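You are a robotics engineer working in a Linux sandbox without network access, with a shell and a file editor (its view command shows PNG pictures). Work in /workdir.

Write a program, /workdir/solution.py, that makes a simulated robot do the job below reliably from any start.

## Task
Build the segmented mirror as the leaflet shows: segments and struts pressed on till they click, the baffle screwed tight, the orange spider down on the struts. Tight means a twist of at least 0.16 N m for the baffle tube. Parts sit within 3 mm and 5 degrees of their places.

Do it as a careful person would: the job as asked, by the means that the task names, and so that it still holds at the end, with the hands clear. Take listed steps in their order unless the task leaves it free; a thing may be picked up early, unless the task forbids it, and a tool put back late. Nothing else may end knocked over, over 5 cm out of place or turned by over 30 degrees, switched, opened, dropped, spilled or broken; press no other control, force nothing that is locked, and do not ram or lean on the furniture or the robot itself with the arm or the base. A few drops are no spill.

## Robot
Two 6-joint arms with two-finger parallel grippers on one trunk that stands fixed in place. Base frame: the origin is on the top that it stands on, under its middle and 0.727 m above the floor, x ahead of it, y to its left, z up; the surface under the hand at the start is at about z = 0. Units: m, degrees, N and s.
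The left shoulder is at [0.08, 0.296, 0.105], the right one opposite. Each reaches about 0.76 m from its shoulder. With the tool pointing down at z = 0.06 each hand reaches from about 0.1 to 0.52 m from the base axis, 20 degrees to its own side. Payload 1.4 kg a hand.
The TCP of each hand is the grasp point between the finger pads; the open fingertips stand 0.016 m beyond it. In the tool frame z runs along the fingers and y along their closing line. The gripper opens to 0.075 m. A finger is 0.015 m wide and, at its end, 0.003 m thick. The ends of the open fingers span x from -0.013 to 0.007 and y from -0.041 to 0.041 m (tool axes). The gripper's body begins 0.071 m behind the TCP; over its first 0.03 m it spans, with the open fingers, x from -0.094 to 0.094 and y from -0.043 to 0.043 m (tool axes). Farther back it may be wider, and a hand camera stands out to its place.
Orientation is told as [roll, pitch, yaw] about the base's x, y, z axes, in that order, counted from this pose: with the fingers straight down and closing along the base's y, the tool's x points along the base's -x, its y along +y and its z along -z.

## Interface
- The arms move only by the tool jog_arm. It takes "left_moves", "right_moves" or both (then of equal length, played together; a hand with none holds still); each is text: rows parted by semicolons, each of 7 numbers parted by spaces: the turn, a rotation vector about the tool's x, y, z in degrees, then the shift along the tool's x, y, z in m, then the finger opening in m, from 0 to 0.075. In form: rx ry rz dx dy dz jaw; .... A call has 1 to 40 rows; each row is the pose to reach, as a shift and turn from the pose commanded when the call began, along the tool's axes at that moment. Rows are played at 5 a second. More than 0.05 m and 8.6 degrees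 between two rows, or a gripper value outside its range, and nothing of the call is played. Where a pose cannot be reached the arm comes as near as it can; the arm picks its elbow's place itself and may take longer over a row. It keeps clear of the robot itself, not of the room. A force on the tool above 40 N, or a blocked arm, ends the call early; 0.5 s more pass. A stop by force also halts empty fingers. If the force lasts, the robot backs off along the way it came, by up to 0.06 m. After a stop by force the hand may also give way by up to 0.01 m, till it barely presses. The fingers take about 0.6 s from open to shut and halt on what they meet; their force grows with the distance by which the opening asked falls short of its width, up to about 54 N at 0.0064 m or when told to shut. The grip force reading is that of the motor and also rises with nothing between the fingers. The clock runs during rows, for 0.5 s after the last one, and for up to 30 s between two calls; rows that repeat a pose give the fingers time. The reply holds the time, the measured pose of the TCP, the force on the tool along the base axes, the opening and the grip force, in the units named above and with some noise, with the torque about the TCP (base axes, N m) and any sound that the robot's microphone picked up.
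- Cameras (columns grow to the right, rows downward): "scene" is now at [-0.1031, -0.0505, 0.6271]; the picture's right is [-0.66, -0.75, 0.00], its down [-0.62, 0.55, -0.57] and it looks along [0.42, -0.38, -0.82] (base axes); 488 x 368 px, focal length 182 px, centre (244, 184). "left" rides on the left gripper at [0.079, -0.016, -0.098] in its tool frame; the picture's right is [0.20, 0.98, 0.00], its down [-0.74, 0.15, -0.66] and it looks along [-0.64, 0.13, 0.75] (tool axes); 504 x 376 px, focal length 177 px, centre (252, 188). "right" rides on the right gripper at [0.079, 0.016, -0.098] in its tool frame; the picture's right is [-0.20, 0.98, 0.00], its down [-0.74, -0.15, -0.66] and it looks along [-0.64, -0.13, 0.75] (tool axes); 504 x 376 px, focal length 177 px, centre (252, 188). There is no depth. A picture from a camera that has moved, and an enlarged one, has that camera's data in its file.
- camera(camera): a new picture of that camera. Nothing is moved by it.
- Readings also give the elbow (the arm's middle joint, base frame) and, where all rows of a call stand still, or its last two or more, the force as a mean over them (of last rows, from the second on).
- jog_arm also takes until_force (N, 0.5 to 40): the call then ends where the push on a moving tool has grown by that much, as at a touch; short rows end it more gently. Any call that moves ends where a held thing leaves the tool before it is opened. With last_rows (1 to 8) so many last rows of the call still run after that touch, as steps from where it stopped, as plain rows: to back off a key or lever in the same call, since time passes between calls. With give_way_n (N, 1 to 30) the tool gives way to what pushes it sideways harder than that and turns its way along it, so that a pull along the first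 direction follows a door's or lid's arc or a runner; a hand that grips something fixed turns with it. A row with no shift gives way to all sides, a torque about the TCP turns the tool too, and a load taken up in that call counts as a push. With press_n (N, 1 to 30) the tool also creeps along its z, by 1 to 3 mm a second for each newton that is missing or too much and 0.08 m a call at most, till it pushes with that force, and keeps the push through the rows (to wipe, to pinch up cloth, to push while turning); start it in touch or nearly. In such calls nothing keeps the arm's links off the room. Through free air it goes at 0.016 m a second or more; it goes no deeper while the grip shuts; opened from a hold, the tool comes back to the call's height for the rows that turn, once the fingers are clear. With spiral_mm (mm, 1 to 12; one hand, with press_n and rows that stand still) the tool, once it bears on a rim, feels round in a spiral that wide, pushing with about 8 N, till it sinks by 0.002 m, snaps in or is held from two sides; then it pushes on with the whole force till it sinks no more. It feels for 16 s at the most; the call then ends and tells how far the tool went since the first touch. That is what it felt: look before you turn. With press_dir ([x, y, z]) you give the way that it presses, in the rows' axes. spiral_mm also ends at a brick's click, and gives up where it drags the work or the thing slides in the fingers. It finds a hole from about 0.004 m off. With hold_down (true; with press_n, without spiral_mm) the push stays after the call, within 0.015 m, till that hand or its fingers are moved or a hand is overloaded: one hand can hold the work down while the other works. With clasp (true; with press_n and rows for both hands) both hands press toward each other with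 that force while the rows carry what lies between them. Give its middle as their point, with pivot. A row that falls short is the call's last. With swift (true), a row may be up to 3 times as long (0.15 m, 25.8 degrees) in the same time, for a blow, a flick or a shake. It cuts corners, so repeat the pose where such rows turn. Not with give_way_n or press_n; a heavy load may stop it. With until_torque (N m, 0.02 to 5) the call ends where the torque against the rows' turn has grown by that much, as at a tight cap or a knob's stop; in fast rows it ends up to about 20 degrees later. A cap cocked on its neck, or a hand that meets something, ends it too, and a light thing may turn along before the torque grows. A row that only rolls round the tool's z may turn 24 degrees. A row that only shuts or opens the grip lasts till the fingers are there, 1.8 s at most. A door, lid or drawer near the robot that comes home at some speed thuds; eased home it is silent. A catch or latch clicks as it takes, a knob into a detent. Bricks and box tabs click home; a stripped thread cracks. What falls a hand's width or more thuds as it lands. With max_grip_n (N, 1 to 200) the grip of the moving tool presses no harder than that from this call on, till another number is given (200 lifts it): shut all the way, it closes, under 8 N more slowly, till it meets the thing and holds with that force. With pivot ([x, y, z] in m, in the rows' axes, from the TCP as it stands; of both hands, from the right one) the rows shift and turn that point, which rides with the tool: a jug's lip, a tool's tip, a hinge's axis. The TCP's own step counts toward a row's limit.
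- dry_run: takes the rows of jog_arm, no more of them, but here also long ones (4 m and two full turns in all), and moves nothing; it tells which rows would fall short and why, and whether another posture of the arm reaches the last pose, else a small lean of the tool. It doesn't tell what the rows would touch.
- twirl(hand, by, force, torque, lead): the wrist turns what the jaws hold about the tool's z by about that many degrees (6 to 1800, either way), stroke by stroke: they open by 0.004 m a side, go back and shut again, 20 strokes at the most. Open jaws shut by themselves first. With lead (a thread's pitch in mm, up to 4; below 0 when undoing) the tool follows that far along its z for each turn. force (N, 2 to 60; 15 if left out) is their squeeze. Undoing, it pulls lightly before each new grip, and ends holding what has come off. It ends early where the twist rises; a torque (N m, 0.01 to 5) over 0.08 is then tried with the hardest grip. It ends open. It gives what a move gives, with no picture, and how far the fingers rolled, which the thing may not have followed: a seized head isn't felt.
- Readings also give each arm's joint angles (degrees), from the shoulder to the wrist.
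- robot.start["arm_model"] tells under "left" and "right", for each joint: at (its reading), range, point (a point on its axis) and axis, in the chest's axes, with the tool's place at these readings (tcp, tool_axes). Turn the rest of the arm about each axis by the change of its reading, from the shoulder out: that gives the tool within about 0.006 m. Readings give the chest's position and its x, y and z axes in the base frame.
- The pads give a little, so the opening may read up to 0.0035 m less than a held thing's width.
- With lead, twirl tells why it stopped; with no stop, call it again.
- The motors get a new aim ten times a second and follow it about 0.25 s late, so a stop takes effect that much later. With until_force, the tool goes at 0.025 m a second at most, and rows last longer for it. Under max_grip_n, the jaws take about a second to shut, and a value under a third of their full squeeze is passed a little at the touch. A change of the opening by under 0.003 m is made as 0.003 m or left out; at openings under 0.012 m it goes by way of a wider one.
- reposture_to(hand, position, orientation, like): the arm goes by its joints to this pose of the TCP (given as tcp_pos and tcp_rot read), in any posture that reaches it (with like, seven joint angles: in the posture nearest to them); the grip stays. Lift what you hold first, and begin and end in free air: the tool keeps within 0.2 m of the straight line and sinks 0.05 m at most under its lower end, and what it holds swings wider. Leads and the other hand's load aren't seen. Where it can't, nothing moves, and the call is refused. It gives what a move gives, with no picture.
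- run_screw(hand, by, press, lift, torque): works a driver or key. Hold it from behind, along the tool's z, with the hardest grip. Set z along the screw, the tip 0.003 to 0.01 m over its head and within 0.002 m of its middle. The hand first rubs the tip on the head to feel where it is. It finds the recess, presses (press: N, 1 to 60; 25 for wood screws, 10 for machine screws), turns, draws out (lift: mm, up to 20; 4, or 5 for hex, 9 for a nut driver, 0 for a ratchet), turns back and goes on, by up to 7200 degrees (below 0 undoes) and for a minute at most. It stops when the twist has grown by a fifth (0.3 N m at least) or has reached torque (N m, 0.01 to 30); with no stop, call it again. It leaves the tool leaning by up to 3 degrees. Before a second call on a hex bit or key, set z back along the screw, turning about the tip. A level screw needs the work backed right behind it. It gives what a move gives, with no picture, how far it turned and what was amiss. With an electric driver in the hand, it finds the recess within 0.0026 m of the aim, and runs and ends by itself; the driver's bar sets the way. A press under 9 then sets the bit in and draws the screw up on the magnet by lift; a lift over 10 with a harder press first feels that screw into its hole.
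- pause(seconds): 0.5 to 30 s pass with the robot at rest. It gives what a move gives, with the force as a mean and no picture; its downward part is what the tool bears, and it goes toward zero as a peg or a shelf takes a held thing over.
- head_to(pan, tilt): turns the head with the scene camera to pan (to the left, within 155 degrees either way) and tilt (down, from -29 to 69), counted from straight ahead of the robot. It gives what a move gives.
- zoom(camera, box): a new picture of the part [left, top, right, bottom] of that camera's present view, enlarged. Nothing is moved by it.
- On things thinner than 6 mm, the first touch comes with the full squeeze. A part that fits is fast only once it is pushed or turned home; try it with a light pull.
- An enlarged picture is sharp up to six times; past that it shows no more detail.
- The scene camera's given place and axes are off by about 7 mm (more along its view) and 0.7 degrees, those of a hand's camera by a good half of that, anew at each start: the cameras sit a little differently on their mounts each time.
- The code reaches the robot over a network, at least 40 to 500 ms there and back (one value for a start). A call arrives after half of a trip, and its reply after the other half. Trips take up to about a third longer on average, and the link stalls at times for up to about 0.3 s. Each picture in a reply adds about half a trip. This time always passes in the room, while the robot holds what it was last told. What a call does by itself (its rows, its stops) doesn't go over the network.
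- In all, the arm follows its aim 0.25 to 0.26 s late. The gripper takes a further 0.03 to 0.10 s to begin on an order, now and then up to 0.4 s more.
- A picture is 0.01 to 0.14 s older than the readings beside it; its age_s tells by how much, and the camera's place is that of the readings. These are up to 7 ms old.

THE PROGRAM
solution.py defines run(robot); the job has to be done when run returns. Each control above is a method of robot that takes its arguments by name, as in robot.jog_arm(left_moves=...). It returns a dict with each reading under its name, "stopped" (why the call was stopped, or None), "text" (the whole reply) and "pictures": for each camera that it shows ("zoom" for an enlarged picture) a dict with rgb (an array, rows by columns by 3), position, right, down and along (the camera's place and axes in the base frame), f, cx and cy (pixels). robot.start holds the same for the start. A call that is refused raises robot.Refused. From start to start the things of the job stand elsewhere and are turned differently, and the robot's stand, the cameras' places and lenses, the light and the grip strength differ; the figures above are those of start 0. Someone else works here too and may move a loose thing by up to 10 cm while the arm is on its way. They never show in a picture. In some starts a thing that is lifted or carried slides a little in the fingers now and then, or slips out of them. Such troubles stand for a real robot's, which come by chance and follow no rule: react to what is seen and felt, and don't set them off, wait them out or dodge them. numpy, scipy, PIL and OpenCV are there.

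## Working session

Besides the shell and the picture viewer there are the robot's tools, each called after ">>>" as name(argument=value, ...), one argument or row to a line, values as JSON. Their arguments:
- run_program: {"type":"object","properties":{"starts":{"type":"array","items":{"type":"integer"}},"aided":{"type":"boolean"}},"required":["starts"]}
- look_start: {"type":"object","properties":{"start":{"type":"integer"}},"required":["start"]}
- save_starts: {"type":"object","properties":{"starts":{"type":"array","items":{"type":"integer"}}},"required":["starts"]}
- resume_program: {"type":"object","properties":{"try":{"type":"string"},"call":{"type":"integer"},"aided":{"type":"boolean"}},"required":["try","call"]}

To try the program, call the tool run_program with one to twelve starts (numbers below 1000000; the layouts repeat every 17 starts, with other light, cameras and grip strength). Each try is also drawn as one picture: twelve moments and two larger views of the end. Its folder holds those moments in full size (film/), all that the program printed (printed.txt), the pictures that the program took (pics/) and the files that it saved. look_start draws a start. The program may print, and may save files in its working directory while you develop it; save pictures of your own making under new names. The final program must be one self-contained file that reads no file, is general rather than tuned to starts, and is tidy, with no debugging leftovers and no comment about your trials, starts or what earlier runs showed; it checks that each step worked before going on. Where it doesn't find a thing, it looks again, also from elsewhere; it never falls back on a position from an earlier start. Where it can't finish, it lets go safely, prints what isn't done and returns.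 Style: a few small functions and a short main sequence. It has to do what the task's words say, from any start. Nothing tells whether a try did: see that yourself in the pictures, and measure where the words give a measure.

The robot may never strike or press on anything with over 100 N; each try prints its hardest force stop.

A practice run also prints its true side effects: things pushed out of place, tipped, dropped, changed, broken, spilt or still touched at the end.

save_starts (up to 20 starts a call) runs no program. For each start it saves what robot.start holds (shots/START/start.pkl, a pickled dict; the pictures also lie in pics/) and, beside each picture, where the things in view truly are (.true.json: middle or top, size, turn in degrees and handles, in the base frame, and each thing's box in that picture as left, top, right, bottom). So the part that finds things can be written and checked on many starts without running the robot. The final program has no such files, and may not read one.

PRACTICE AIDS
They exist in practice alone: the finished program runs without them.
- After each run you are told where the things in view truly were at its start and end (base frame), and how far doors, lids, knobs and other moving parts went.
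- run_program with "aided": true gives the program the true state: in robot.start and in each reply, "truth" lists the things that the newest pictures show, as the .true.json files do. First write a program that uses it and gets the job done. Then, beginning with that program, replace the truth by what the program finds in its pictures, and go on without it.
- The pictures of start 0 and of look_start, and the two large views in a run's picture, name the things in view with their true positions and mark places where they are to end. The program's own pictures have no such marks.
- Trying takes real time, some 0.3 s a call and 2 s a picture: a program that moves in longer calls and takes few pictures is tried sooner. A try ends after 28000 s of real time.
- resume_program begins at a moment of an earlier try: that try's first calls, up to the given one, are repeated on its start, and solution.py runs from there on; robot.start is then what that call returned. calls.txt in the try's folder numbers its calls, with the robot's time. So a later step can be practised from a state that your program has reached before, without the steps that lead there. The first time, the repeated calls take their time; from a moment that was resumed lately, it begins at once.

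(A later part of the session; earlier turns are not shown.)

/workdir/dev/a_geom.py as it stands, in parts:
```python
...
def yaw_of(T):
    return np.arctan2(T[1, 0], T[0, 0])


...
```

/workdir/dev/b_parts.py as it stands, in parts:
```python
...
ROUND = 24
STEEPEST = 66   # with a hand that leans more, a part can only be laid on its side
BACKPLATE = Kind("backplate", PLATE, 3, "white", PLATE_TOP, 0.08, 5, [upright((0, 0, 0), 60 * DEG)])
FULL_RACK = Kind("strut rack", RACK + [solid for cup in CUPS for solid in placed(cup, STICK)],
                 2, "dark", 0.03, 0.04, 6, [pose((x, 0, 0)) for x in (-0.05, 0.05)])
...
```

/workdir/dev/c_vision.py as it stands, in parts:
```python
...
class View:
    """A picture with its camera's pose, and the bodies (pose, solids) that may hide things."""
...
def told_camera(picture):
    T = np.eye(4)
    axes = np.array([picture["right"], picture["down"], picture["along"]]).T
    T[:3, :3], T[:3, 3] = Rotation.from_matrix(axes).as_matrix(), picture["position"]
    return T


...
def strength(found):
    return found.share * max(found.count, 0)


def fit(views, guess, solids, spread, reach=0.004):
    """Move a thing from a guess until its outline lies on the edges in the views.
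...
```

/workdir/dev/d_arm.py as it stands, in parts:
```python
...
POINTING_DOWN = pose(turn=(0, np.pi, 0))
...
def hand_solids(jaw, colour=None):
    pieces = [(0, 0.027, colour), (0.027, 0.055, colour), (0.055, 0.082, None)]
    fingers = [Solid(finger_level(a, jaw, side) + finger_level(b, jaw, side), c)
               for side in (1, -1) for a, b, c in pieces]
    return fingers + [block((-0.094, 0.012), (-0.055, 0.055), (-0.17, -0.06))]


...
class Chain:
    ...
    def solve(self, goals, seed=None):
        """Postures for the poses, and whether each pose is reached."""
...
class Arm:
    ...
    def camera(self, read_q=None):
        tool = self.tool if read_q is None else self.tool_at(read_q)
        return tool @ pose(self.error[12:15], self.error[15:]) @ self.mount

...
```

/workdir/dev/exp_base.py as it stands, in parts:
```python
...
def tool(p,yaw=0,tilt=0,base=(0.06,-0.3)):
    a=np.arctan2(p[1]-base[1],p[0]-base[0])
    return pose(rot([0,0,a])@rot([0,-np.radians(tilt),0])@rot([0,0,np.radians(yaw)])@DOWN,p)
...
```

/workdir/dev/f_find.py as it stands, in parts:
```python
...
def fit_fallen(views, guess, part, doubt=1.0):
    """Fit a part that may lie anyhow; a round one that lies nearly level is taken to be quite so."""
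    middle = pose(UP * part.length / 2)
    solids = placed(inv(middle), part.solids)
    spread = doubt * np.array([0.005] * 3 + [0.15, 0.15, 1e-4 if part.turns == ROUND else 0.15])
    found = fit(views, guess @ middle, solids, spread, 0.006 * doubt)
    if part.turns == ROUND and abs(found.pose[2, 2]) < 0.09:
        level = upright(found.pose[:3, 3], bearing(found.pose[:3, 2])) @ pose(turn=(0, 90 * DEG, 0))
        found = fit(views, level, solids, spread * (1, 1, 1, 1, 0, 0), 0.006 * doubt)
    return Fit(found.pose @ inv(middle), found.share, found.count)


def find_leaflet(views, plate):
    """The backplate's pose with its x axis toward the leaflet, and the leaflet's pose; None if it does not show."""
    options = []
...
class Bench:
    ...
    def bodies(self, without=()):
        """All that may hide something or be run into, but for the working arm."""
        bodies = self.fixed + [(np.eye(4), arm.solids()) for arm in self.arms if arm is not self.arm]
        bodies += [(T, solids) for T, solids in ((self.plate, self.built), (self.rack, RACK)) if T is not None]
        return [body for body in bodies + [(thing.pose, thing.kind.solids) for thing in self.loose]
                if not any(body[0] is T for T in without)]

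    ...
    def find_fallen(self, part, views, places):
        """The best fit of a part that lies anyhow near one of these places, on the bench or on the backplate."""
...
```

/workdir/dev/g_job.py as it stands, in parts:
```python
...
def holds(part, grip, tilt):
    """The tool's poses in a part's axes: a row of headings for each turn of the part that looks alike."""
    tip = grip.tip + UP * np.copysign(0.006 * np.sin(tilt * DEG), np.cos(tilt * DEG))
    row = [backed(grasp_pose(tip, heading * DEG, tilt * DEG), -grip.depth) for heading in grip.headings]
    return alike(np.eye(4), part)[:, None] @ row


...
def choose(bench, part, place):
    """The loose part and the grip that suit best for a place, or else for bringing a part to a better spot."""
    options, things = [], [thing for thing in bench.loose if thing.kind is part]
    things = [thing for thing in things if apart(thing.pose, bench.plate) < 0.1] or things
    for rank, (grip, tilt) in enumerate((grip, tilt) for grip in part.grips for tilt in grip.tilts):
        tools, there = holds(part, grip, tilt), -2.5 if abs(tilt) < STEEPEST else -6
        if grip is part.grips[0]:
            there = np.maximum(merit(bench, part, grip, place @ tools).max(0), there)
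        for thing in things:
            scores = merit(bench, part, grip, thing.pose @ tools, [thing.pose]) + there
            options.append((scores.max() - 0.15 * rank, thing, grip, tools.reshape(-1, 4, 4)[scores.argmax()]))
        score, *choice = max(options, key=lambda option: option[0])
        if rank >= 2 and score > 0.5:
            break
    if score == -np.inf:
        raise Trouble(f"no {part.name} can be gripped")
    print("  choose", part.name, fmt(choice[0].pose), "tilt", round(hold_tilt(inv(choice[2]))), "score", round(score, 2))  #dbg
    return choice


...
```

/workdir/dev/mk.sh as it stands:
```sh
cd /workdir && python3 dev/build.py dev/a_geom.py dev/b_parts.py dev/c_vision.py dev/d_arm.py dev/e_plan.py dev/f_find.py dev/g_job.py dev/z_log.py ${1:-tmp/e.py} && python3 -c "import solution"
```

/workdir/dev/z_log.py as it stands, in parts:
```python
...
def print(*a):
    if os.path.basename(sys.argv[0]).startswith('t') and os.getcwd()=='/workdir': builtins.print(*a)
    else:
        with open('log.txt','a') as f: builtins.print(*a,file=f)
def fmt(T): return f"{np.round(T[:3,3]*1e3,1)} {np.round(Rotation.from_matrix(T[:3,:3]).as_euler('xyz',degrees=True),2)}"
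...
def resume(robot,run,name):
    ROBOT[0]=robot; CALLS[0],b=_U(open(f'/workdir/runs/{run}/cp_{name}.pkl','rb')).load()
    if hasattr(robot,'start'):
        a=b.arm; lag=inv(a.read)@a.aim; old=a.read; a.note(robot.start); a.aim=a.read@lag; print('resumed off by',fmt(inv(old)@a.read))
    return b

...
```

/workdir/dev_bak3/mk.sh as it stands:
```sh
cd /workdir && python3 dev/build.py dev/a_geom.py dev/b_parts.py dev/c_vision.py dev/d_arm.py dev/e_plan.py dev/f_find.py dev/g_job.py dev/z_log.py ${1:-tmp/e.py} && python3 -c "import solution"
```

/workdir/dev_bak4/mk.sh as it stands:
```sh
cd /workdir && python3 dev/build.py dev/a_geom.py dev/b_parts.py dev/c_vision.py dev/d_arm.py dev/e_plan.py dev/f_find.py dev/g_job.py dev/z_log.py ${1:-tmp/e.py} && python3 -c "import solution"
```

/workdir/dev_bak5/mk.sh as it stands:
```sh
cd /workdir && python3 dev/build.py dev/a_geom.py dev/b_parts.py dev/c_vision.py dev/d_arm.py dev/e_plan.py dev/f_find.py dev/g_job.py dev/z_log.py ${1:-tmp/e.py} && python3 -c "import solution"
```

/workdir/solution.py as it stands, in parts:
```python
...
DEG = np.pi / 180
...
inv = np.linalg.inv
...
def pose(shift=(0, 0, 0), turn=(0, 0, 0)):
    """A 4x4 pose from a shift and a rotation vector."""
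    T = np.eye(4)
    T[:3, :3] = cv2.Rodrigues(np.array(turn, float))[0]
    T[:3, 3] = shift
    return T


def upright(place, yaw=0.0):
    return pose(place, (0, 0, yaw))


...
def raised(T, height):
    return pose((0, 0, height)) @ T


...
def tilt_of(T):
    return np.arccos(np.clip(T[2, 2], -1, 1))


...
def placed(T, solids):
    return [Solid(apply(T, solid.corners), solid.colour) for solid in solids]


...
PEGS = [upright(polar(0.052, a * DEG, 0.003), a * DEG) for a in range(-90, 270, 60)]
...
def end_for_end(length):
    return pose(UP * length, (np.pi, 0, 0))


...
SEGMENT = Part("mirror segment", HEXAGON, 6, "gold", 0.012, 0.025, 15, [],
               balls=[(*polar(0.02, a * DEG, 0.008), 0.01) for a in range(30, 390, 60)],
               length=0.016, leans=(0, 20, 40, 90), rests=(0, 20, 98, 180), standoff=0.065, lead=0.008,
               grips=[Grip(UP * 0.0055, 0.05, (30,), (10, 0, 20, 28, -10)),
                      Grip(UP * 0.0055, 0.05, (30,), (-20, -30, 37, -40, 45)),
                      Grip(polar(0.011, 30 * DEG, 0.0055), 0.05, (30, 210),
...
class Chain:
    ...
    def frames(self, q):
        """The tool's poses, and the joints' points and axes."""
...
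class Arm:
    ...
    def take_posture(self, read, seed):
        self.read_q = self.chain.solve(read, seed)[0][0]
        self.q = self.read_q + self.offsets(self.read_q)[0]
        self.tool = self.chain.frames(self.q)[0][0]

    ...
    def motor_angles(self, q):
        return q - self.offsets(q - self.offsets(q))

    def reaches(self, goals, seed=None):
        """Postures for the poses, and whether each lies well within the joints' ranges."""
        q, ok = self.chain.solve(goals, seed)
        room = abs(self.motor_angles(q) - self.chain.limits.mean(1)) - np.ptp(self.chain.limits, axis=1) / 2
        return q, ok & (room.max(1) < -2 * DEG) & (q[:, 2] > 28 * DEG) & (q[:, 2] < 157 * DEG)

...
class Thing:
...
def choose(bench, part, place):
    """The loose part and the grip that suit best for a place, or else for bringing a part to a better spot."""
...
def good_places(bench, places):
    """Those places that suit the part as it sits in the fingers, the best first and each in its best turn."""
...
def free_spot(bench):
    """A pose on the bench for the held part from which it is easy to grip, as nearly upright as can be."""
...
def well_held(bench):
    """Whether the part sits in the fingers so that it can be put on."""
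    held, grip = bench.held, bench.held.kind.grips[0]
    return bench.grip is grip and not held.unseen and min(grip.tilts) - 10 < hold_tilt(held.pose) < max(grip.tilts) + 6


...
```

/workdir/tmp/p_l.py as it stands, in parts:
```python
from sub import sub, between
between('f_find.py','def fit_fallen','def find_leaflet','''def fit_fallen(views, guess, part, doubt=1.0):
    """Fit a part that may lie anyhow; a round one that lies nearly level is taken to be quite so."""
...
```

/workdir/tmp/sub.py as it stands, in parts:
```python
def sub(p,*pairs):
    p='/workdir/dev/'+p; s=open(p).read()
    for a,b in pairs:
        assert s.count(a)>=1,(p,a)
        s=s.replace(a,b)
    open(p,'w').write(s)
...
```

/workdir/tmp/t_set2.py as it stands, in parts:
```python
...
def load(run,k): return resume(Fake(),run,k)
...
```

```bash
cd /workdir; cat > dev/side.sh <<'EOF'
cd /workdir && cp solution.py tmp/keep.py && sh dev/mk.sh; cp solution.py tmp/dsol.py; cp tmp/keep.py solution.py
EOF
sh dev/side.sh; cat tmp/t_over.py | head -70; cat > tmp/t_flip2.py <<'EOF'
import sys,time; sys.path.insert(0,'/workdir/tmp')
import dsol; from dsol import *
class R: Refused=KeyError
b=resume(R(),'061_start512','0')
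arm=b.arm
b.loose=[t for t in b.loose if t.kind is not SEGMENT]
for peg in PEGS[:5]: b.built+=placed(peg,SEGMENT.solids)
seat=PEGS[5]
def setq(tool):
    q=arm.reaches(tool)[0]; q=arm.motor_angles(q)[0]; arm.read=arm.aim=arm.chain.frames(q)[0][0]; arm.take_posture(arm.read,q)
T=upright((0.24,-0.172,0),-64*DEG)@end_for_end(0.016)
b.loose.append(Thing(SEGMENT,T,(1,)))
for k in range(6):
    t0=time.time()
    thing,b.grip,hold=choose(b,SEGMENT,b.plate@seat)
    b.loose.remove(thing); b.held=Thing(SEGMENT,inv(hold),thing.views); setq(raised(thing.pose@hold,0.033))
    if well_held(b) and good_places(b,[b.plate@seat]): print('DONE'); break
    place=free_spot(b); print('  spot',fmt(place),'lean',round(tilt_of(place)/DEG),round(time.time()-t0,1))
    b.held=None; b.loose.append(Thing(SEGMENT,place,(1,)))
EOF
time python3 tmp/t_flip2.py 2>&1 | tail -30; nproc
```

```text
import sys; sys.path.insert(0,'/workdir/tmp')
from off import *
b=load('027_start5',10); arm=b.arm
L=pickle.load(open(f'runs/{sys.argv[1]}/log.pkl','rb'))
for k,v in enumerate(L['views']):
    if k%5==0: print()
    V=solution._view(v['rgb'],v['f'],v['centre'],v['camera'],[(v['tool'],hand_solids(0.03))])
    best=None
    for dz in (-0.02,0,0.02):
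        r=slide([V],[raised(T,dz) for T in turned(b.plate,-3,0,3)],b.built,grid(0.03,0.003))
        f=fit([V],fit([V],r.pose,b.built,[0.01]*3+[0.08]*3,0.008).pose,b.built,[0.01]*3+[0.05]*3,0.003)
        if best is None or f.share>best.share: best=f
    true_tool=b.plate@inv(best.pose)@v['tool']
    print(np.round(np.degrees(v['read_q']),1),'true-read',np.round(np.degrees(arm.motor_angles(arm.chain.solve(true_tool,v['read_q'])[0])-v['read_q'])[0],1),np.round((true_tool-v['tool'])[:3,3]*1e3,1),round(best.share,2))
  choose mirror segment [ 240. -172.   16.] [180.   0. -64.] tilt 170 score -8.35
  spot [ 237.9 -170.7   16. ] [180.   0. -44.] lean 180 6.5
  choose mirror segment [ 237.9 -170.7   16. ] [180.   0. -44.] tilt 140 score -8.28
  spot [ 248.8 -127.1   26.8] [180.  82. -76.] lean 98 17.7
  choose mirror segment [ 248.8 -127.1   26.8] [180.  82. -76.] tilt 60 score -3.21
  spot [ 245.5 -121.7    8.4] [ 17.5    9.85 120.52] lean 20 1.8
  choose mirror segment [ 245.5 -121.7    8.4] [ 17.5    9.85 120.52] tilt 10 score 1.1
DONE
2
real	0m26.817s
user	0m27.263s
sys	0m0.223s
```

```bash
cd /workdir; cat > tmp/t_flip3.py <<'EOF'
import sys,time,json,glob; sys.path.insert(0,'/workdir/tmp')
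import dsol; from dsol import *
class R: Refused=KeyError
b=resume(R(),'061_start512','0')
arm=b.arm
for f in sorted(glob.glob('/workdir/runs/061_start512/pics/*_zoom.json')):
    n=int(f.split('/')[-1].split('_')[0])
    if n<289: continue
    p=json.load(open(f)); read=told_camera(p)@inv(arm.told_mount)
    q=arm.chain.solve(read)[0][0]; arm.take_posture(read,q)
    print(n,fmt(arm.tool@POINTING_DOWN),np.round(np.degrees(q)))
EOF
time python3 tmp/t_flip3.py 2>&1 | tail -90
```

```text
289 [ 155.7 -181.8   84.3] [ 0.35 -0.28 23.46] [ 45. -17. 128.  68.  90.  19.]
292 [ 155.4 -181.2   52.6] [-0.07  0.18 23.17] [ 45. -15. 134.  60.  90.  20.]
296 [ 155.5 -180.5   53.2] [ 0.1   0.02 23.5 ] [ 45. -15. 134.  60.  90.  19.]
310 [ 243.7 -221.2   85. ] [-0.39 -9.59 -0.38] [ 22. -14. 125.  60.  94.  20.]
313 [ 231.1 -178.    71.8] [ -0.14  39.37 119.01] [ 67.  13. 120.  73. 120. -47.]
316 [ 239.3 -197.    41.7] [ -6.62  42.8  116.42] [ 66.  14. 129.  61. 126. -47.]
321 [ 246.6 -216.6   83.1] [-11.58  -1.8   59.3 ] [ 37. -12. 125.  60. 100. -25.]
325 [ 261.  -219.1   52.1] [ 1.15  3.76 60.79] [ 29.   2. 120.  61.  91. -34.]
332 [ 260.6 -220.3   53.2] [-0.03  9.32 59.02] [ 31.   6. 117.  64.  94. -30.]
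334 [ 241.9 -167.8   53.4] [-0.88  8.95 46.01] [ 39.  10. 112.  66.  92.  -9.]
358 [ 221.9 -121.9   68.5] [ -6.22  39.71 101.74] [ 70.  28. 101.  83. 115. -29.]
363 [ 228.7 -140.9   47.8] [  0.31  40.84 106.34] [ 66.  29. 105.  79. 115. -35.]
368 [ 240.5 -156.2   84.9] [-7.33  9.08 45.93] [ 44.  10. 106.  73.  98.  -4.]
372 [ 239.2 -163.1   55.4] [-4.5  10.15 43.95] [ 41.  11. 111.  67.  95.  -5.]
378 [ 239.  -167.4   52.6] [-1.17  8.12 45.93] [ 39.   9. 113.  65.  92.  -9.]
380 [ 240.6 -167.3   50.7] [-1.02  8.98 45.91] [ 39.  10. 113.  65.  92.  -9.]
401 [ 245.5 -163.1   85.1] [-1.4   6.5  45.61] [ 39.   7. 107.  71.  92.  -9.]
404 [ 242.4 -169.5   55. ] [ 3.61  5.89 47.13] [ 36.   8. 114.  64.  88. -13.]
410 [ 239.9 -167.4   52.6] [ 0.45  9.99 45.79] [ 38.  11. 111.  67.  91. -10.]
413 [ 240. -167.   52.] [ 0.05  9.51 46.06] [ 39.  11. 112.  66.  91. -10.]
436 [ 244.3 -165.3   85. ] [ 0.12  4.02 46.83] [ 38.   5. 109.  69.  90. -11.]
439 [ 242.3 -171.7   53.8] [ 6.92  3.82 48.23] [ 34.   6. 115.  63.  84. -17.]
443 [ 240.9 -167.6   53.4] [ 0.65  8.98 46.05] [ 38.  10. 112.  66.  91. -10.]
445 [ 241.1 -167.3   51.9] [ 0.34  9.04 45.72] [ 38.  10. 112.  66.  91. -10.]
467 [ 244.7 -159.7   85.1] [-3.    7.86 45.78] [ 41.   9. 106.  72.  94.  -7.]
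470 [ 240.6 -164.8   54.7] [ 0.35  9.68 46.35] [ 39.  11. 111.  67.  91. -10.]
475 [ 239.9 -167.9   52.4] [ 2.1   6.61 47.21] [ 37.   8. 114.  64.  89. -12.]
478 [ 242.1 -168.4   51.2] [ 0.26  8.76 26.67] [ 34.  10. 112.  65.  89.   4.]
499 [ 251.1 -163.1   84.9] [-0.5   8.66 25.7 ] [ 34.  10. 104.  73.  89.   6.]
504 [ 243.  -167.8   54.4] [ 1.27  8.77 26.4 ] [ 33.  10. 112.  66.  88.   4.]
509 [ 240.6 -168.7   54.3] [ 5.44  7.95 28.07] [ 31.   9. 113.  65.  84.   1.]
511 [ 241.4 -168.    51.9] [ 1.93  9.01 26.94] [ 33.  10. 112.  65.  87.   3.]
533 [ 250.1 -164.2   85.7] [ 0.02  8.73 25.57] [ 33.  10. 104.  73.  89.   5.]
536 [ 246.  -168.9   55.3] [ 3.11 10.46 26.39] [ 31.  12. 110.  67.  86.   3.]
545 [ 240.2 -162.1   48.6] [-3.62  5.56 23.61] [ 37.   8. 114.  63.  92.  11.]
547 [ 241.6 -166.1   48.2] [-1.77  5.36 44.84] [ 39.   7. 115.  61.  92.  -8.]
570 [ 245.9 -160.9   86. ] [-2.22  7.95 45.45] [ 40.   9. 105.  72.  93.  -8.]
573 [ 243.  -164.3   54.9] [ 1.22  9.89 46.7 ] [ 38.  12. 110.  67.  90. -11.]
579 [ 241.7 -166.2   50.3] [-2.9   6.2  45.19] [ 40.   8. 115.  63.  93.  -8.]
581 [ 242.2 -166.3   49.7] [-1.89  8.69 44.94] [ 39.  10. 113.  65.  93.  -8.]
603 [ 246.  -160.3   84.4] [-1.95  7.52 45.36] [ 40.   9. 106.  72.  93.  -8.]
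606 [ 242.5 -164.9   54.7] [ 1.49 10.06 46.11] [ 38.  12. 110.  67.  90. -10.]
611 [ 239.9 -168.2   53.2] [ 2.59  6.22 46.97] [ 37.   8. 114.  64.  88. -12.]
613 [ 240.7 -169.    51.1] [ 0.58  8.83 26.95] [ 33.  10. 113.  65.  88.   4.]
635 [ 251.4 -163.2   84.8] [-0.5   9.44 25.53] [ 34.  11. 104.  74.  89.   6.]
641 [ 243.8 -168.3   55.5] [ 1.97  9.43 26.22] [ 32.  11. 111.  67.  87.   4.]
647 [ 243.2 -167.5   53.3] [ 0.26 10.71 26.02] [ 33.  12. 110.  67.  88.   5.]
649 [ 239.7 -166.9   52. ] [-0.59  9.45 45.15] [ 39.  11. 112.  66.  92.  -8.]
671 [ 245.6 -161.1   85.1] [-2.5   7.42 45.72] [ 40.   8. 106.  72.  93.  -8.]
675 [ 242.2 -165.5   54.5] [ 1.1  10.14 46.76] [ 38.  12. 110.  67.  90. -11.]
682 [ 239.4 -162.5   49.3] [-5.71 13.41 43.7 ] [ 42.  15. 109.  68.  96.  -4.]
684 [ 243.9 -166.5   49.1] [-0.75  9.92 45.51] [ 39.  12. 111.  66.  92.  -9.]
712 [ 245.  -168.3   84.2] [ 0.48  4.03 46.99] [ 37.   4. 110.  69.  90. -12.]
716 [ 244.1 -171.4   54.7] [ 6.38  6.47 48.89] [ 34.   9. 113.  65.  85. -17.]
722 [ 240.6 -169.6   54.6] [ 0.45 10.   46.42] [ 38.  11. 111.  67.  91. -10.]
724 [ 239.2 -168.7   52.6] [-0.11  9.83 46.01] [ 39.  11. 112.  66.  91. -10.]
746 [ 246.1 -161.8   84.5] [-1.83  7.23 45.46] [ 40.   8. 106.  71.  93.  -8.]
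749 [ 243.1 -165.2   55. ] [ 1.68  9.63 46.69] [ 38.  12. 110.  67.  90. -11.]
754 [ 241.3 -165.7   50.2] [-4.91  5.41 43.9 ] [ 41.   7. 115.  62.  95.  -5.]
756 [ 242.6 -166.6   49.8] [-2.69  8.91 44.42] [ 40.  11. 112.  65.  93.  -7.]
779 [ 243.5 -161.6   84.4] [-3.26  6.74 45.87] [ 41.   7. 107.  71.  94.  -7.]
784 [ 240.9 -167.1   55.2] [ 1.19  7.65 47.13] [ 38.   9. 113.  65.  90. -11.]
789 [ 241.5 -169.8   52.5] [ 3.93  8.84 48.18] [ 36.  10. 112.  66.  88. -14.]
791 [ 241.8 -168.3   51. ] [ 1.07  9.27 27.7 ] [ 33.  11. 112.  65.  88.   3.]
812 [ 251.8 -165.1   84.9] [ 0.25  9.62 25.76] [ 33.  11. 104.  74.  89.   5.]
819 [ 243.7 -168.7   55.7] [ 2.07  9.7  26.4 ] [ 32.  11. 111.  67.  87.   3.]
825 [ 242.2 -168.8   53.3] [ 0.83 10.49 26.06] [ 33.  12. 111.  67.  88.   4.]
827 [ 239.6 -167.6   51.5] [-0.45  9.62 45.58] [ 39.  11. 112.  66.  92.  -9.]
848 [ 245.2 -161.5   84.5] [-1.97  7.09 45.98] [ 40.   8. 107.  71.  93.  -8.]
851 [ 242.  -165.2   55.7] [ 1.29  9.49 46.8 ] [ 38.  11. 111.  67.  90. -11.]
856 [ 241.1 -168.4   53.7] [ 2.13  6.51 47.13] [ 37.   8. 114.  64.  89. -12.]
859 [ 242.7 -168.5   52. ] [ 0.11  8.83 26.87] [ 34.  10. 112.  65.  89.   4.]
real	0m0.924s
user	0m1.047s
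sys	0m0.062s
```

```bash
cd /workdir; sed -i 's/if n<289: continue/if n>=289 or n<46: continue/' tmp/t_flip3.py; python3 tmp/t_flip3.py; python3 - <<'EOF'
import pickle
s=pickle.load(open('/workdir/shots/512/start.pkl','rb'))
print(s['arm_model']['right']['range']); print(s['text'][:1500])
EOF
```

```text
46 [159.   50.   85.9] [-0.32 -9.94 85.28] [ 75.  21.  87.  61.  88. -13.]
49 [160.7  59.6  58.8] [ 0.02 -9.91 85.5 ] [ 75.  24.  89.  56.  88. -13.]
55 [161.9  66.7  56.3] [-0.05 -9.89 85.61] [ 75.  26.  87.  56.  88. -13.]
58 [ 441.1 -291.    83.4] [-1.07 -9.62 44.77] [  3.  25.  83.  64.  84. -43.]
64 [ 439.6 -291.4   78.7] [-1.02 -9.69 45.55] [  3.  24.  84.  63.  84. -44.]
67 [ 439.  -291.3   73. ] [-0.96 -9.59 45.57] [  3.  24.  85.  61.  84. -44.]
91 [243.7 -52.5  84.7] [ 0.06 -9.67 29.36] [ 52.   9. 102.  58.  94.  20.]
94 [249.4 -46.8  54.8] [-0.08 -9.81 28.95] [ 52.  12. 106.  52.  94.  21.]
100 [255.4 -45.1  54.4] [-0.11 -9.67 28.6 ] [ 51.  13. 105.  52.  94.  20.]
102 [ 453.3 -240.6   84.9] [-1.08 -9.88 45.11] [ 10.  28.  77.  65.  85. -37.]
106 [ 452.6 -241.    80.2] [-0.98 -9.59 45.24] [ 10.  29.  78.  64.  85. -37.]
109 [ 453.  -241.2   75.3] [-0.91 -9.47 45.14] [ 10.  29.  78.  63.  85. -37.]
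135 [ 304.2 -379.6   84. ] [  0.27  -9.83 -48.4 ] [-20.  -2. 115.  58.  94.  26.]
138 [ 307.1 -386.6   52.5] [ -0.05  -9.73 -49.25] [-21.   1. 119.  50.  95.  26.]
144 [ 310.9 -390.8   51.9] [ -0.03  -9.71 -49.66] [-21.   2. 118.  50.  95.  26.]
146 [ 414.3 -201.6   85. ] [  0.5   -9.45 -14.98] [14. 22. 86. 62. 94. 26.]
150 [ 416.  -200.5   80.3] [  0.05  -9.54 -14.68] [14. 23. 86. 62. 95. 26.]
153 [ 416.3 -200.1   74.2] [ -0.02  -9.32 -14.65] [14. 23. 87. 61. 94. 26.]
176 [  57.1 -134.1   84.1] [ -0.02 -10.57  64.47] [ 89. -24. 131.  62.  94.  22.]
178 [  59.2 -124.1   56.3] [-0.28 -9.95 64.13] [ 88. -19. 135.  55.  94.  22.]
196 [  57.  -127.4   87.4] [ -0.23 -10.01  64.2 ] [ 89. -21. 129.  62.  94.  22.]
198 [  59.2 -124.7   56.8] [ -0.01 -10.16  63.56] [ 88. -20. 135.  55.  94.  22.]
202 [  62.2 -119.1   56.8] [ -0.04 -10.17  63.52] [ 87. -18. 134.  54.  94.  21.]
204 [ 366.1 -218.2   85.2] [-1.66 -9.84 45.08] [ 17.  10. 101.  58.  87. -30.]
215 [ 364.4 -218.4   79.5] [-1.43 -9.81 44.8 ] [ 17.  10. 103.  57.  87. -30.]
222 [ 365.  -218.2   74.8] [ -1.84 -10.13  44.89] [ 17.  10. 104.  55.  87. -30.]
244 [ 311.4 -148.4   85. ] [-0.59 -9.87 82.79] [ 33.   5. 107.  60.  83. -51.]
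247 [ 312.8 -140.8   54.4] [-0.05 -9.98 83.47] [ 34.   8. 111.  54.  82. -51.]
256 [ 314.9 -134.1   54.6] [ 0.23 -9.99 83.14] [ 35.   9. 109.  54.  82. -50.]
258 [ 354.6 -267.7   84.3] [ -0.41 -10.    45.56] [  8.   6. 106.  59.  84. -39.]
262 [ 353.2 -268.3   80.9] [-0.09 -9.97 45.42] [  8.   6. 107.  58.  84. -39.]
267 [ 352.8 -268.3   74. ] [ 0.02 -9.82 45.43] [  8.   7. 108.  57.  84. -39.]
[[-148.0, 173.0], [-88.0, 118.0], [0.0, 0.0], [2.0, 175.0], [-88.0, 88.0], [2.0, 178.0], [-118.0, 118.0]]
clock: 0.0
left_tcp_pos: [0.3069, 0.297, 0.1372]
left_tcp_rot: [-0.4, 0.0, 0.2]
left_contact_force: [-0.8, 0.3, -0.8]
left_ft_torque: [-0.02, -0.01, -0.01]
left_gripper_width: 0.075
left_finger_force: 0.1
left_joint angles: [0.3, 4.1, 0.0, 97.5, 78.3, 89.6, 0.6]
left_elbow: [0.0989, 0.3002, 0.368]
right_tcp_pos: [0.1579, -0.5388, 0.1311]
right_tcp_rot: [-0.3, 0.5, -0.2]
right_contact_force: [1.1, -0.5, 0.4]
right_ft_torque: [-0.02, 0.01, 0.0]
right_gripper_width: 0.075
right_finger_force: 0.1
right_joint angles: [-59.0, 1.2, 0.0, 102.0, 76.7, 90.5, -58.7]
right_elbow: [0.0731, -0.3222, 0.3689]
chest position: [-0.0001, -0.0, 0.105]
chest axes: [[1.0, 0.0, 0.0], [0.0, 1.0, 0.0], [0.0, 0.0, 1.0]]
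head pan, tilt: [-13.5, 56.3]
```

```bash
cd /workdir; sed -n 1,54p dev/b_parts.py | grep -n "HEXAGON" -B1 -A4; grep -n "^def fit" -A45 dev/c_vision.py; cat > tmp/t_flip4.py <<'EOF'
import sys,time,json,glob; sys.path.insert(0,'/workdir/tmp')
import dsol; from dsol import *
class R: Refused=KeyError
b=resume(R(),'061_start512','0')
arm=b.arm
b.loose=[t for t in b.loose if t.kind is not SEGMENT]
for peg in PEGS[:5]: b.built+=placed(peg,SEGMENT.solids)
def view(n,w=0.075):
    f=glob.glob(f'/workdir/runs/061_start512/pics/{n:03d}_*.json')[0]
    p=json.load(open(f)); p['rgb']=cv2.imread(f[:-4]+'png')[...,::-1].copy()
    read=told_camera(p)@inv(arm.told_mount); q=arm.chain.solve(read)[0][0]; arm.take_posture(read,q)
    return View(p,arm.camera(),[(arm.tool,hand_solids(w)),*b.bodies()])
if __name__=='__main__':
  for wide,zooms,pt in (((303,305,307),(310,313,316,321,325),(0.257,-0.22,0)),((351,353,355),(358,363,368,372),(0.24,-0.167,0)),((429,431,433),(436,439),(0.24,-0.167,0))):
    V=[view(n) for n in wide]; pt=np.array(pt)
    f=b.find_fallen(SEGMENT,V,[pt]); T=f.pose
    if T[2,2]>0: T=T@end_for_end(0.016)
    print('wide',fmt(T),f.share,f.count)
    for n in zooms:
        v=view(n,0.064)
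        s=fit_fallen([v],fit_fallen([v,*V],T,SEGMENT).pose,SEGMENT,0.2); T=s.pose
        print(n,fmt(T),round(s.share,2),round(s.count))
EOF
time python3 tmp/t_flip4.py | grep -v fallen
```

```text
15-
16:HEXAGON = [lathe([(0.0283, 0), (0.02872, 0.0004), (0.02872, 0.0157), (0.0284, 0.016)], "gold", sides=6, phase=30 * DEG)]
17-TUBE = [lathe([(0.017, 0), (0.0174, 0.032), (0.0174, 0.055), (0.0164, 0.056)], "dark")]
18-STICK = [rod(0.0058, 0, 0.018), rod(0.0058, 0.018, 0.108, "dark"), rod(0.0058, 0.108, 0.1145, "white"),
19-         rod(0.0033, 0.1145, 0.128, sides=12)]
20-STAR = [lathe([(0.016, 0), (0.016, 0.025), (0.0142, 0.027)], "orange")]
150:def fit(views, guess, solids, spread, reach=0.004):
151-    """Move a thing from a guess until its outline lies on the edges in the views.
152-
153-    spread tells how far it may be off, in its own axes: three shifts, then three turns.
154-    """
155-    x, spread = np.zeros(6), np.array(spread, float)
156-    moved = lambda y: guess @ pose(y[:3] * spread[:3], y[3:] * spread[3:])
157-    for narrowing in (1, 0.7, 0.45, 0.25, 0.1, 0):
158-        slopes, gaps, scales, weights, expected = [], [], [], [], 0
159-        for view in views:
160-            T = moved(x)
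161-            span = max(2.0, narrowing * reach * view.f / norm(T[:3, 3] - view.camera[:3, 3]))
162-            points, out, colours = outline(view, T, solids)
163-            pixels = view.pixels(apply(T, points))
164-            gap, found = edges(view, pixels, out, colours, span)
165-            nudged = [view.pixels(apply(moved(x + 0.01 * e), points)) for e in np.eye(6)]
166-            slopes.append(((np.array(nudged) - pixels) * out).sum(2).T[found] / 0.01)
167-            gaps.append(gap[found])
168-            scales.append(np.full(found.sum(), span / 2))
169-            weights.append(view.weights(out)[found])
170-            expected += view.weights(out).sum()
171-        slope, gap, scale, worth = map(np.concatenate, (slopes, gaps, scales, weights))
172-        step = np.zeros(6)
173-        for _ in range(6):
174-            weight = 1.5 * worth / (1 + ((gap - slope @ step) / scale) ** 2)
175-            step = np.linalg.solve(slope.T * weight @ slope + np.eye(6), slope.T * weight @ gap - x)
176-        x += step
177-    count = worth @ (abs(gap - slope @ step) < 1.2)
178-    return Fit(moved(x), count / max(expected, 1), count)
179-
180-
181-def votes(view, T, solids, shifts, band):
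182-    """For each shift of a thing, how many points of its outline part its colour from another; and of how many."""
183-    band = max(1.5, band * view.f / norm(T[:3, 3] - view.camera[:3, 3]))
184-    points, out, colours = outline(view, T, solids, spacing=max(3, band))
185-    pixels = view.pixels(apply(T, points)[:, None] + shifts)
186-    drop = drops(view, colours, pixels - band * out[:, None], pixels + band * out[:, None])
187-    return view.weights(out) @ (np.tanh(drop / 0.3) * view.inside(pixels)), view.weights(out).sum()
188-
189-
190-def slide(views, guesses, solids, shifts, band=0.003):
191-    """The guess, with one of the shifts, at which a thing's colours match best."""
192-    best = Fit(guesses[0], 0, 0)
193-    for T in guesses:
194-        count, expected = map(sum, zip(*(votes(view, T, solids, shifts, band) for view in views)))
195-        match = Fit(pose(shifts[count.argmax()]) @ T, count.max() / max(expected, 1), count.max())
wide [ 258.9 -222.3   16.2] [-176.68    4.52  -89.83] 0.8888888888899606 127.99999998663901
310 [ 257.8 -221.7   17.9] [-179.58    0.47  -90.43] 0.89 106
313 [ 257.4 -220.7   17.1] [-179.83   -3.12  -90.02] 0.72 92
316 [ 257.4 -221.5   18.7] [-179.02    1.29  -90.21] 0.84 109
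321 [ 259.  -222.2   15. ] [-177.39    6.38  -89.29] 0.7 90
325 [ 257.  -223.    18.1] [179.69   0.11 -90.58] 0.94 123
wide [ 238.9 -169.7   16. ] [179.79  -3.43  16.43] 0.8091603053442014 105.99999998774612
358 [ 237.2 -169.5   18.7] [178.93   0.33  16.1 ] 0.92 122
363 [ 237.3 -169.9   17.6] [174.58  -4.86  16.7 ] 0.77 97
368 [ 236.5 -171.    19. ] [175.81  -2.06  14.96] 0.81 104
372 [ 236.3 -170.7   18.9] [179.01  -1.25  15.54] 0.9 115
wide [ 238.9 -169.7   15.4] [-175.01   -0.49  -43.84] 0.8062015503861839 103.9999999877828
436 [ 237.2 -171.8   17.7] [-173.85    6.2   -42.19] 0.81 91
439 [ 236.9 -171.    18.8] [-179.76    0.84  -44.08] 0.99 110
real	0m17.661s
user	0m17.179s
sys	0m0.533s
```

```bash
cd /workdir; grep -l "tilt 140\|tilt -130" runs/*/log.txt; for f in $(grep -l "tilt 140\|tilt -130" runs/*/log.txt | tail -4); do echo == $f; grep -A16 "tilt 140\|tilt -130" $f | cut -c1-230 | head -40; done; sed -n '271,283p' runs/061_start512/calls.txt; sed -n '316,327p' runs/061_start512/calls.txt
```

```text
runs/037_start22/log.txt
runs/049_start137/log.txt
runs/051_start137/log.txt
runs/052_start190/log.txt
== runs/037_start22/log.txt
  choose mirror segment [471.4 213.1  17.9] [178.91   1.42  88.09] tilt -130 score -7.37
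    locate [-1.5 -1.6  0.2] [1.05 1.29 0.07] 0.92 121 0.98
    ends nan nan
    locate [2.5 0.8 0.5] [-0.02 -0.02 -0.25] 0.95 116 0.97
    ends nan nan
    held 0 [-0.4 -0.9  0.1] [ 0.34 -0.17 -0.08] 0.84 110 [92, 91, 82, 71] 
  put_down [459.1 162.9  24.9] [-90.  30. 145.]
    held 1 [-0.2  0.1  0.3] [ 0.54  0.11 -0.66] 0.56 75 [40, 42, 38, 38] 
      lower [-1.4  0.7  8.4] lag 0.2 [ 3.3  1.1 -0.2]
      lower [-0.9 -0.3  6.9] lag 0.7 [-1.8 -0.1  0.8]
      lower [-0.6  0.   6.5] lag 2.3 [-5.  -1.1  2.2]
      lower [-0.6  0.1  6.1] lag 4.0 [-5.8 -1.1  4.8]
== checkpoint seek2 call 267 clock 434.4
    fallen [462.4 160.1  19.6] [ 5.28 22.68 90.07] 0.31 45 False
    fallen [462.4 160.1  19.6] [ 5.28 22.68 90.07] 0.31 45 False
    fallen [462.4 160.1  19.6] [ 5.28 22.68 90.07] 0.31 45 False
    fallen [456.5 156.6  25.8] [ -19.57   89.37 -147.84] 0.99 129 False
== runs/049_start137/log.txt
  choose mirror segment [338.7 -28.1  20. ] [-180.      0.   -156.68] tilt -130 score -7.63
    locate [-0.5  1.8 -0.5] [-1.16  0.02  0.97] 0.9 111 0.91
    ends nan nan
    locate [-0.3 -1.6  0.4] [ 0.12 -0.27 -0.12] 0.9 106 0.89
    ends nan nan
    held 1 [-0.3 -0.6  0.8] [ 0.11  0.12 -0.29] 0.79 106 [75, 82, 74, 78] 
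  put_down [ 90.9 -79.9  24.9] [ 90. -30. -81.]
    held 1 [-0.3 -0.1  0.5] [ 0.05  0.12 -0.19] 0.80 109 [77, 87, 85, 81] 
      lower [-0.4 -0.7  9.3] lag 1.5 [-0.1 -0.6  0.8]
      lower [-0.  -0.4  7.4] lag 1.6 [-1.8 -0.5  0.7]
      lower [-0.1  0.2  5.9] lag 2.1 [-0.2 -0.5  4.6]
      lower [0.2 0.7 6.3] lag 4.5 [-0.9 -0.2 10.6]
== checkpoint seek3 call 317 clock 481.0
    fallen [ 92.8 -75.3  26.9] [-0.83 25.72  1.79] 0.39 50 True [np.float64(0.35), np.float64(0.33), np.float64(0.78)]
    fallen [ 92.8 -75.3  26.9] [-0.83 25.72  1.79] 0.39 50 True [np.float64(0.35), np.float64(0.33), np.float64(0.78)]
    fallen [ 92.8 -75.3  26.9] [-0.83 25.72  1.79] 0.39 50 True [np.float64(0.35), np.float64(0.33), np.float64(0.78)]
    fallen [ 87.8 -77.   29.7] [-76.45  87.52 118.34] 0.97 112 True [np.float64(0.85), np.float64(0.8), np.float64(0.87)]
--
  choose mirror segment [ 93.3 -74.5  31.8] [-54.25  88.46 140.1 ] tilt -130 score -7.31
    locate [1.6 3.4 0.8] [-0.24 -0.14  0.81] 0.94 131 0.94
    ends nan nan
    locate [ 0.1 -0.7  0.7] [-0.24  0.1  -0.25] 0.93 124 0.91
    ends nan nan
    held 1 [2.7 0.4 2.6] [0.27 0.3  0.03] 0.64 94 [3, 52, 48, 52] SLID
  put_down [ 75.1 -82.4  24.9] [90. 30. 99.]
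    held 0 [-0.  -0.1  0.2] [ 0.18  0.06 -0.09] 0.83 122 [101, 95, 85, 69] 
      lower [0.6 0.1 8.5] lag 0.7 [-0.7 -1.   0.6]
      lower [0.5 0.3 6.8] lag 1.0 [-1.6 -0.3  1.7]
      lower [0.5 0.4 6.7] lag 2.8 [-2.9 -1.1  9.5]
      lower [0.3 0.7 6.8] lag 4.9 [-0.6 -3.3 20.1]
== checkpoint seek4 call 361 clock 573.0
    fallen [ 94.  -78.7  22.6] [10.68 24.3  15.41] 0.35 44 True [np.float64(0.28), np.float64(0.24), np.float64(0.83)]
    fallen [ 91.7 -79.1  25.7] [ 1.67 27.12 -1.83] 0.37 46 True [np.float64(0.39), np.float64(0.3), np.float64(0.78)]
    fallen [ 91.7 -79.1  25.7] [ 1.67 27.12 -1.83] 0.37 46 True [np.float64(0.39), np.float64(0.3), np.float64(0.78)]
    fallen [ 87.  -80.7  29.3] [-105.81   89.76  -99.5 ] 0.91 104 True [np.float64(0.83), np.float64(0.81), np.float64(0.87)]
--
  choose mirror segment [ 75.6 -83.7  29.2] [-178.29   89.79 -172.03] tilt -130 score -11.95
    locate [-3.   3.2  0.8] [0.05 0.45 0.79] 0.94 113 0.84
    ends nan nan
    locate [ 0.4 -0.1  0.5] [ 0.65 -3.46  1.5 ] 0.67 78 0.8
== runs/051_start137/log.txt
  choose mirror segment [338.7 -28.1  20. ] [-180.      0.   -156.68] tilt -130 score -7.63
    locate [-0.4  2.  -0.7] [-1.15 -0.05  0.88] 0.93 115 0.91
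    ends nan nan
    locate [-0.3 -1.5 -0. ] [ 0.   -0.25 -0.16] 0.88 104 0.89
    ends nan nan
    held 3 [ 2.5  0.3 -1. ] [ 0.33  0.84 -0.2 ] 0.76 104 [52, 58, 57, 59] SLID
  put_down [222.   -5.5  24.9] [180. -90.   0.]
    held 0 [-0.2  0.   0.6] [ 0.12  0.03 -0.04] 0.83 109 [91, 84, 76, 70] 
      lower [0.2 0.2 9.4] lag 1.5 [-4.4 -1.3 11.1]
      lower [-0.3  0.5  9.5] lag 3.7 [-4.6 -5.4 19.9]
      lower [-0.3  1.   8.4] lag 4.5 [-10.2  -6.9  25.7]
== checkpoint seek1 call 317 clock 481.5
    fallen [230.3   2.3  22. ] [33.78 28.54 54.71] 0.32 38 True [np.float64(0.29), np.float64(0.41), np.float64(0.53)]
    fallen [230.3   2.3  22. ] [33.78 28.54 54.71] 0.32 38 True [np.float64(0.29), np.float64(0.41), np.float64(0.53)]
    fallen [232.1   0.2  27.1] [20.13 21.35 48.64] 0.42 52 True [np.float64(0.3), np.float64(0.35), np.float64(0.77)]
    fallen [228.3   0.4  28.2] [34.   89.66 34.61] 0.94 107 True [np.float64(0.77), np.float64(0.84), np.float64(0.87)]
    fallen [228.3   0.4  28.2] [34.   89.66 34.61] 0.94 107 True [np.float64(0.77), np.float64(0.84), np.float64(0.87)]
== runs/052_start190/log.txt
  choose mirror segment [ 383.  -185.4   16.9] [180.     0.   -85.72] tilt 140 score -7.8
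    locate [ 1.2 -0.3  2. ] [ 6.14  1.69 -1.17] 0.74 94 0.97
    ends 9.025993 nan
    locate [-0.1  0.3 -1.9] [-4.01 -2.24  1.14] 0.74 91 0.97
    ends 7.6419387 nan
    held 0 [-0.7  0.1  0.8] [-0.43 -0.   -0.05] 0.70 85 [59, 56, 51, 48] 
  put_down [261.7 -29.1  26.8] [99.22 29.68 71.59]
    held 1 [-0.6 -0.2  1. ] [-0.56 -0.   -0.38] 0.94 116 [105, 107, 96, 82] 
      lower [ 0.1 -0.3  8.3] lag -0.3 [-0.3  0.3  0.8]
      lower [-1.  -1.   6.6] lag 0.1 [0.6 0.2 0.9]
      lower [-0.2 -0.   4.1] lag -0.4 [-0.1 -0.6  0.3]
      lower [0.1 0.6 2.2] lag -0.4 [ 0.2  0.6 -0.1]
      lower [ 0.1 -0.6  0.1] lag -0.5 [-1.  -0.3  1. ]
      lower [-0.2  0.  -1.2] lag 0.2 [-0.9  0.   3. ]
      lower [ 1.5 -0.  -1.5] lag 1.8 [-2.1 -0.9  4. ]
      lower [ 2.6  0.6 -1.9] lag 3.1 [0.6 0.2 5.1]
      lower [ 2.4  0.5 -2.1] lag 4.8 [-0.6 -0.3  5.9]
271 413.2 s jog_arm
272 413.4 s zoom
273 414.6 s jog_arm
274 420.6 s jog_arm
275 420.8 s zoom
276 423.5 s jog_arm
277 424.6 s jog_arm
278 424.8 s zoom
279 426.8 s jog_arm
280 428.7 s jog_arm
281 429.6 s jog_arm
282 433.8 s jog_arm
283 434.0 s zoom
316 494.8 s jog_arm
317 494.9 s zoom
318 497.4 s jog_arm
319 498.4 s jog_arm
320 499.5 s jog_arm
321 500.6 s jog_arm
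322 500.8 s zoom
323 503.2 s jog_arm
324 505.1 s jog_arm
325 506.0 s jog_arm
326 510.1 s jog_arm
327 510.2 s zoom
```

```bash
cd /workdir/tmp; cat sub.py; cat > p70.py <<'EOF'
from sub import *
def rep(f,a,b):
    p='/workdir/dev/'+f; s=open(p).read(); assert s.count(a)==1,(f,a,s.count(a)); open(p,'w').write(s.replace(a,b))
rep('f_find.py','''    """Fit a part that may lie anyhow; a round one that lies nearly level is taken to be quite so."""''',
'''    """Fit a part that may lie anyhow; if it lies nearly level or on its head, try whether it does quite so."""''')
rep('f_find.py','''        found = fit(views, level, solids, spread * (1, 1, 1, 1, 0, 0), 0.006 * doubt)
''','''        found = fit(views, level, solids, spread * (1, 1, 1, 1, 0, 0), 0.006 * doubt)
    elif tilt_of(found.pose) > 160 * DEG:
        headlong = upright(found.pose[:3, 3], yaw_of(found.pose)) @ end_for_end(0)
        flat = fit(views, headlong, solids, spread * (1, 1, 1, 0, 0, 1), 0.006 * doubt)
        found = flat if strength(flat) > 0.75 * strength(found) else found
''')
rep('g_job.py','''        tools, there = holds(part, grip, tilt), -2.5 if abs(tilt) < STEEPEST else -6
''','''        tools = holds(part, grip, tilt)
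        there = -2.5 if abs(tilt) < STEEPEST else -6 if abs(tilt) < OVERTURNED else -9
''')
rep('b_parts.py','''STEEPEST = 66   # with a hand that leans more, a part can only be laid on its side
''','''STEEPEST = 66       # with a hand that leans more, a part can only be laid on its side
OVERTURNED = 150    # and with one that leans more than this, only on its head
''')
EOF
python3 p70.py; cd ..; sh dev/side.sh; python3 tmp/t_flip4.py | grep -v fallen; grep -n "def strength" -A4 dev/*.py; grep -n "def yaw_of\|def tilt_of" -A3 dev/a_geom.py
```

```text
def sub(p,*pairs):
    p='/workdir/dev/'+p; s=open(p).read()
    for a,b in pairs:
        assert s.count(a)>=1,(p,a)
        s=s.replace(a,b)
    open(p,'w').write(s)
def between(p,a,b,new):
    p='/workdir/dev/'+p; s=open(p).read(); i=s.index(a); j=s.index(b,i+1) if b else len(s)
    open(p,'w').write(s[:i]+new+s[j:])
wide [ 258.9 -222.3   16.2] [-176.68    4.52  -89.83] 0.8888888888899606 127.99999998663901
310 [ 257.7 -221.6   18.1] [-180.      0.    -90.62] 0.93 111
313 [ 261.  -223.2   12.2] [175.6    3.8  -89.96] 0.65 82
316 [ 257.6 -221.4   18.7] [-180.      0.    -90.53] 0.92 119
321 [ 258.3 -222.2   18. ] [-180.      0.    -90.65] 0.74 96
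325 [ 257. -223.   18.] [-180.      0.    -90.61] 0.95 125
wide [ 238.9 -169.7   16. ] [179.79  -3.43  16.43] 0.8091603053442014 105.99999998774612
358 [ 237.2 -169.6   18.8] [180.     0.    16.22] 0.86 113
363 [ 237.8 -170.1   19.1] [180.     0.    16.19] 0.72 92
368 [ 236.6 -171.2   19.1] [176.69  -1.6   15.09] 0.87 111
372 [ 236.7 -170.8   18.9] [180.     0.    15.84] 0.96 123
wide [ 238.9 -169.7   15.4] [-175.01   -0.49  -43.84] 0.8062015503861839 103.9999999877828
436 [ 238.  -169.3   14.8] [180.     0.   -43.72] 0.58 64
439 [ 236.8 -170.9   18.9] [180.     0.   -44.25] 0.98 109
dev/c_vision.py:146:def strength(found):
dev/c_vision.py-147-    return found.share * max(found.count, 0)
dev/c_vision.py-148-
dev/c_vision.py-149-
dev/c_vision.py-150-def fit(views, guess, solids, spread, reach=0.004):
73:def yaw_of(T):
74-    return np.arctan2(T[1, 0], T[0, 0])
75-
76-
77:def tilt_of(T):
78-    return np.arccos(np.clip(T[2, 2], -1, 1))
79-
80-
```

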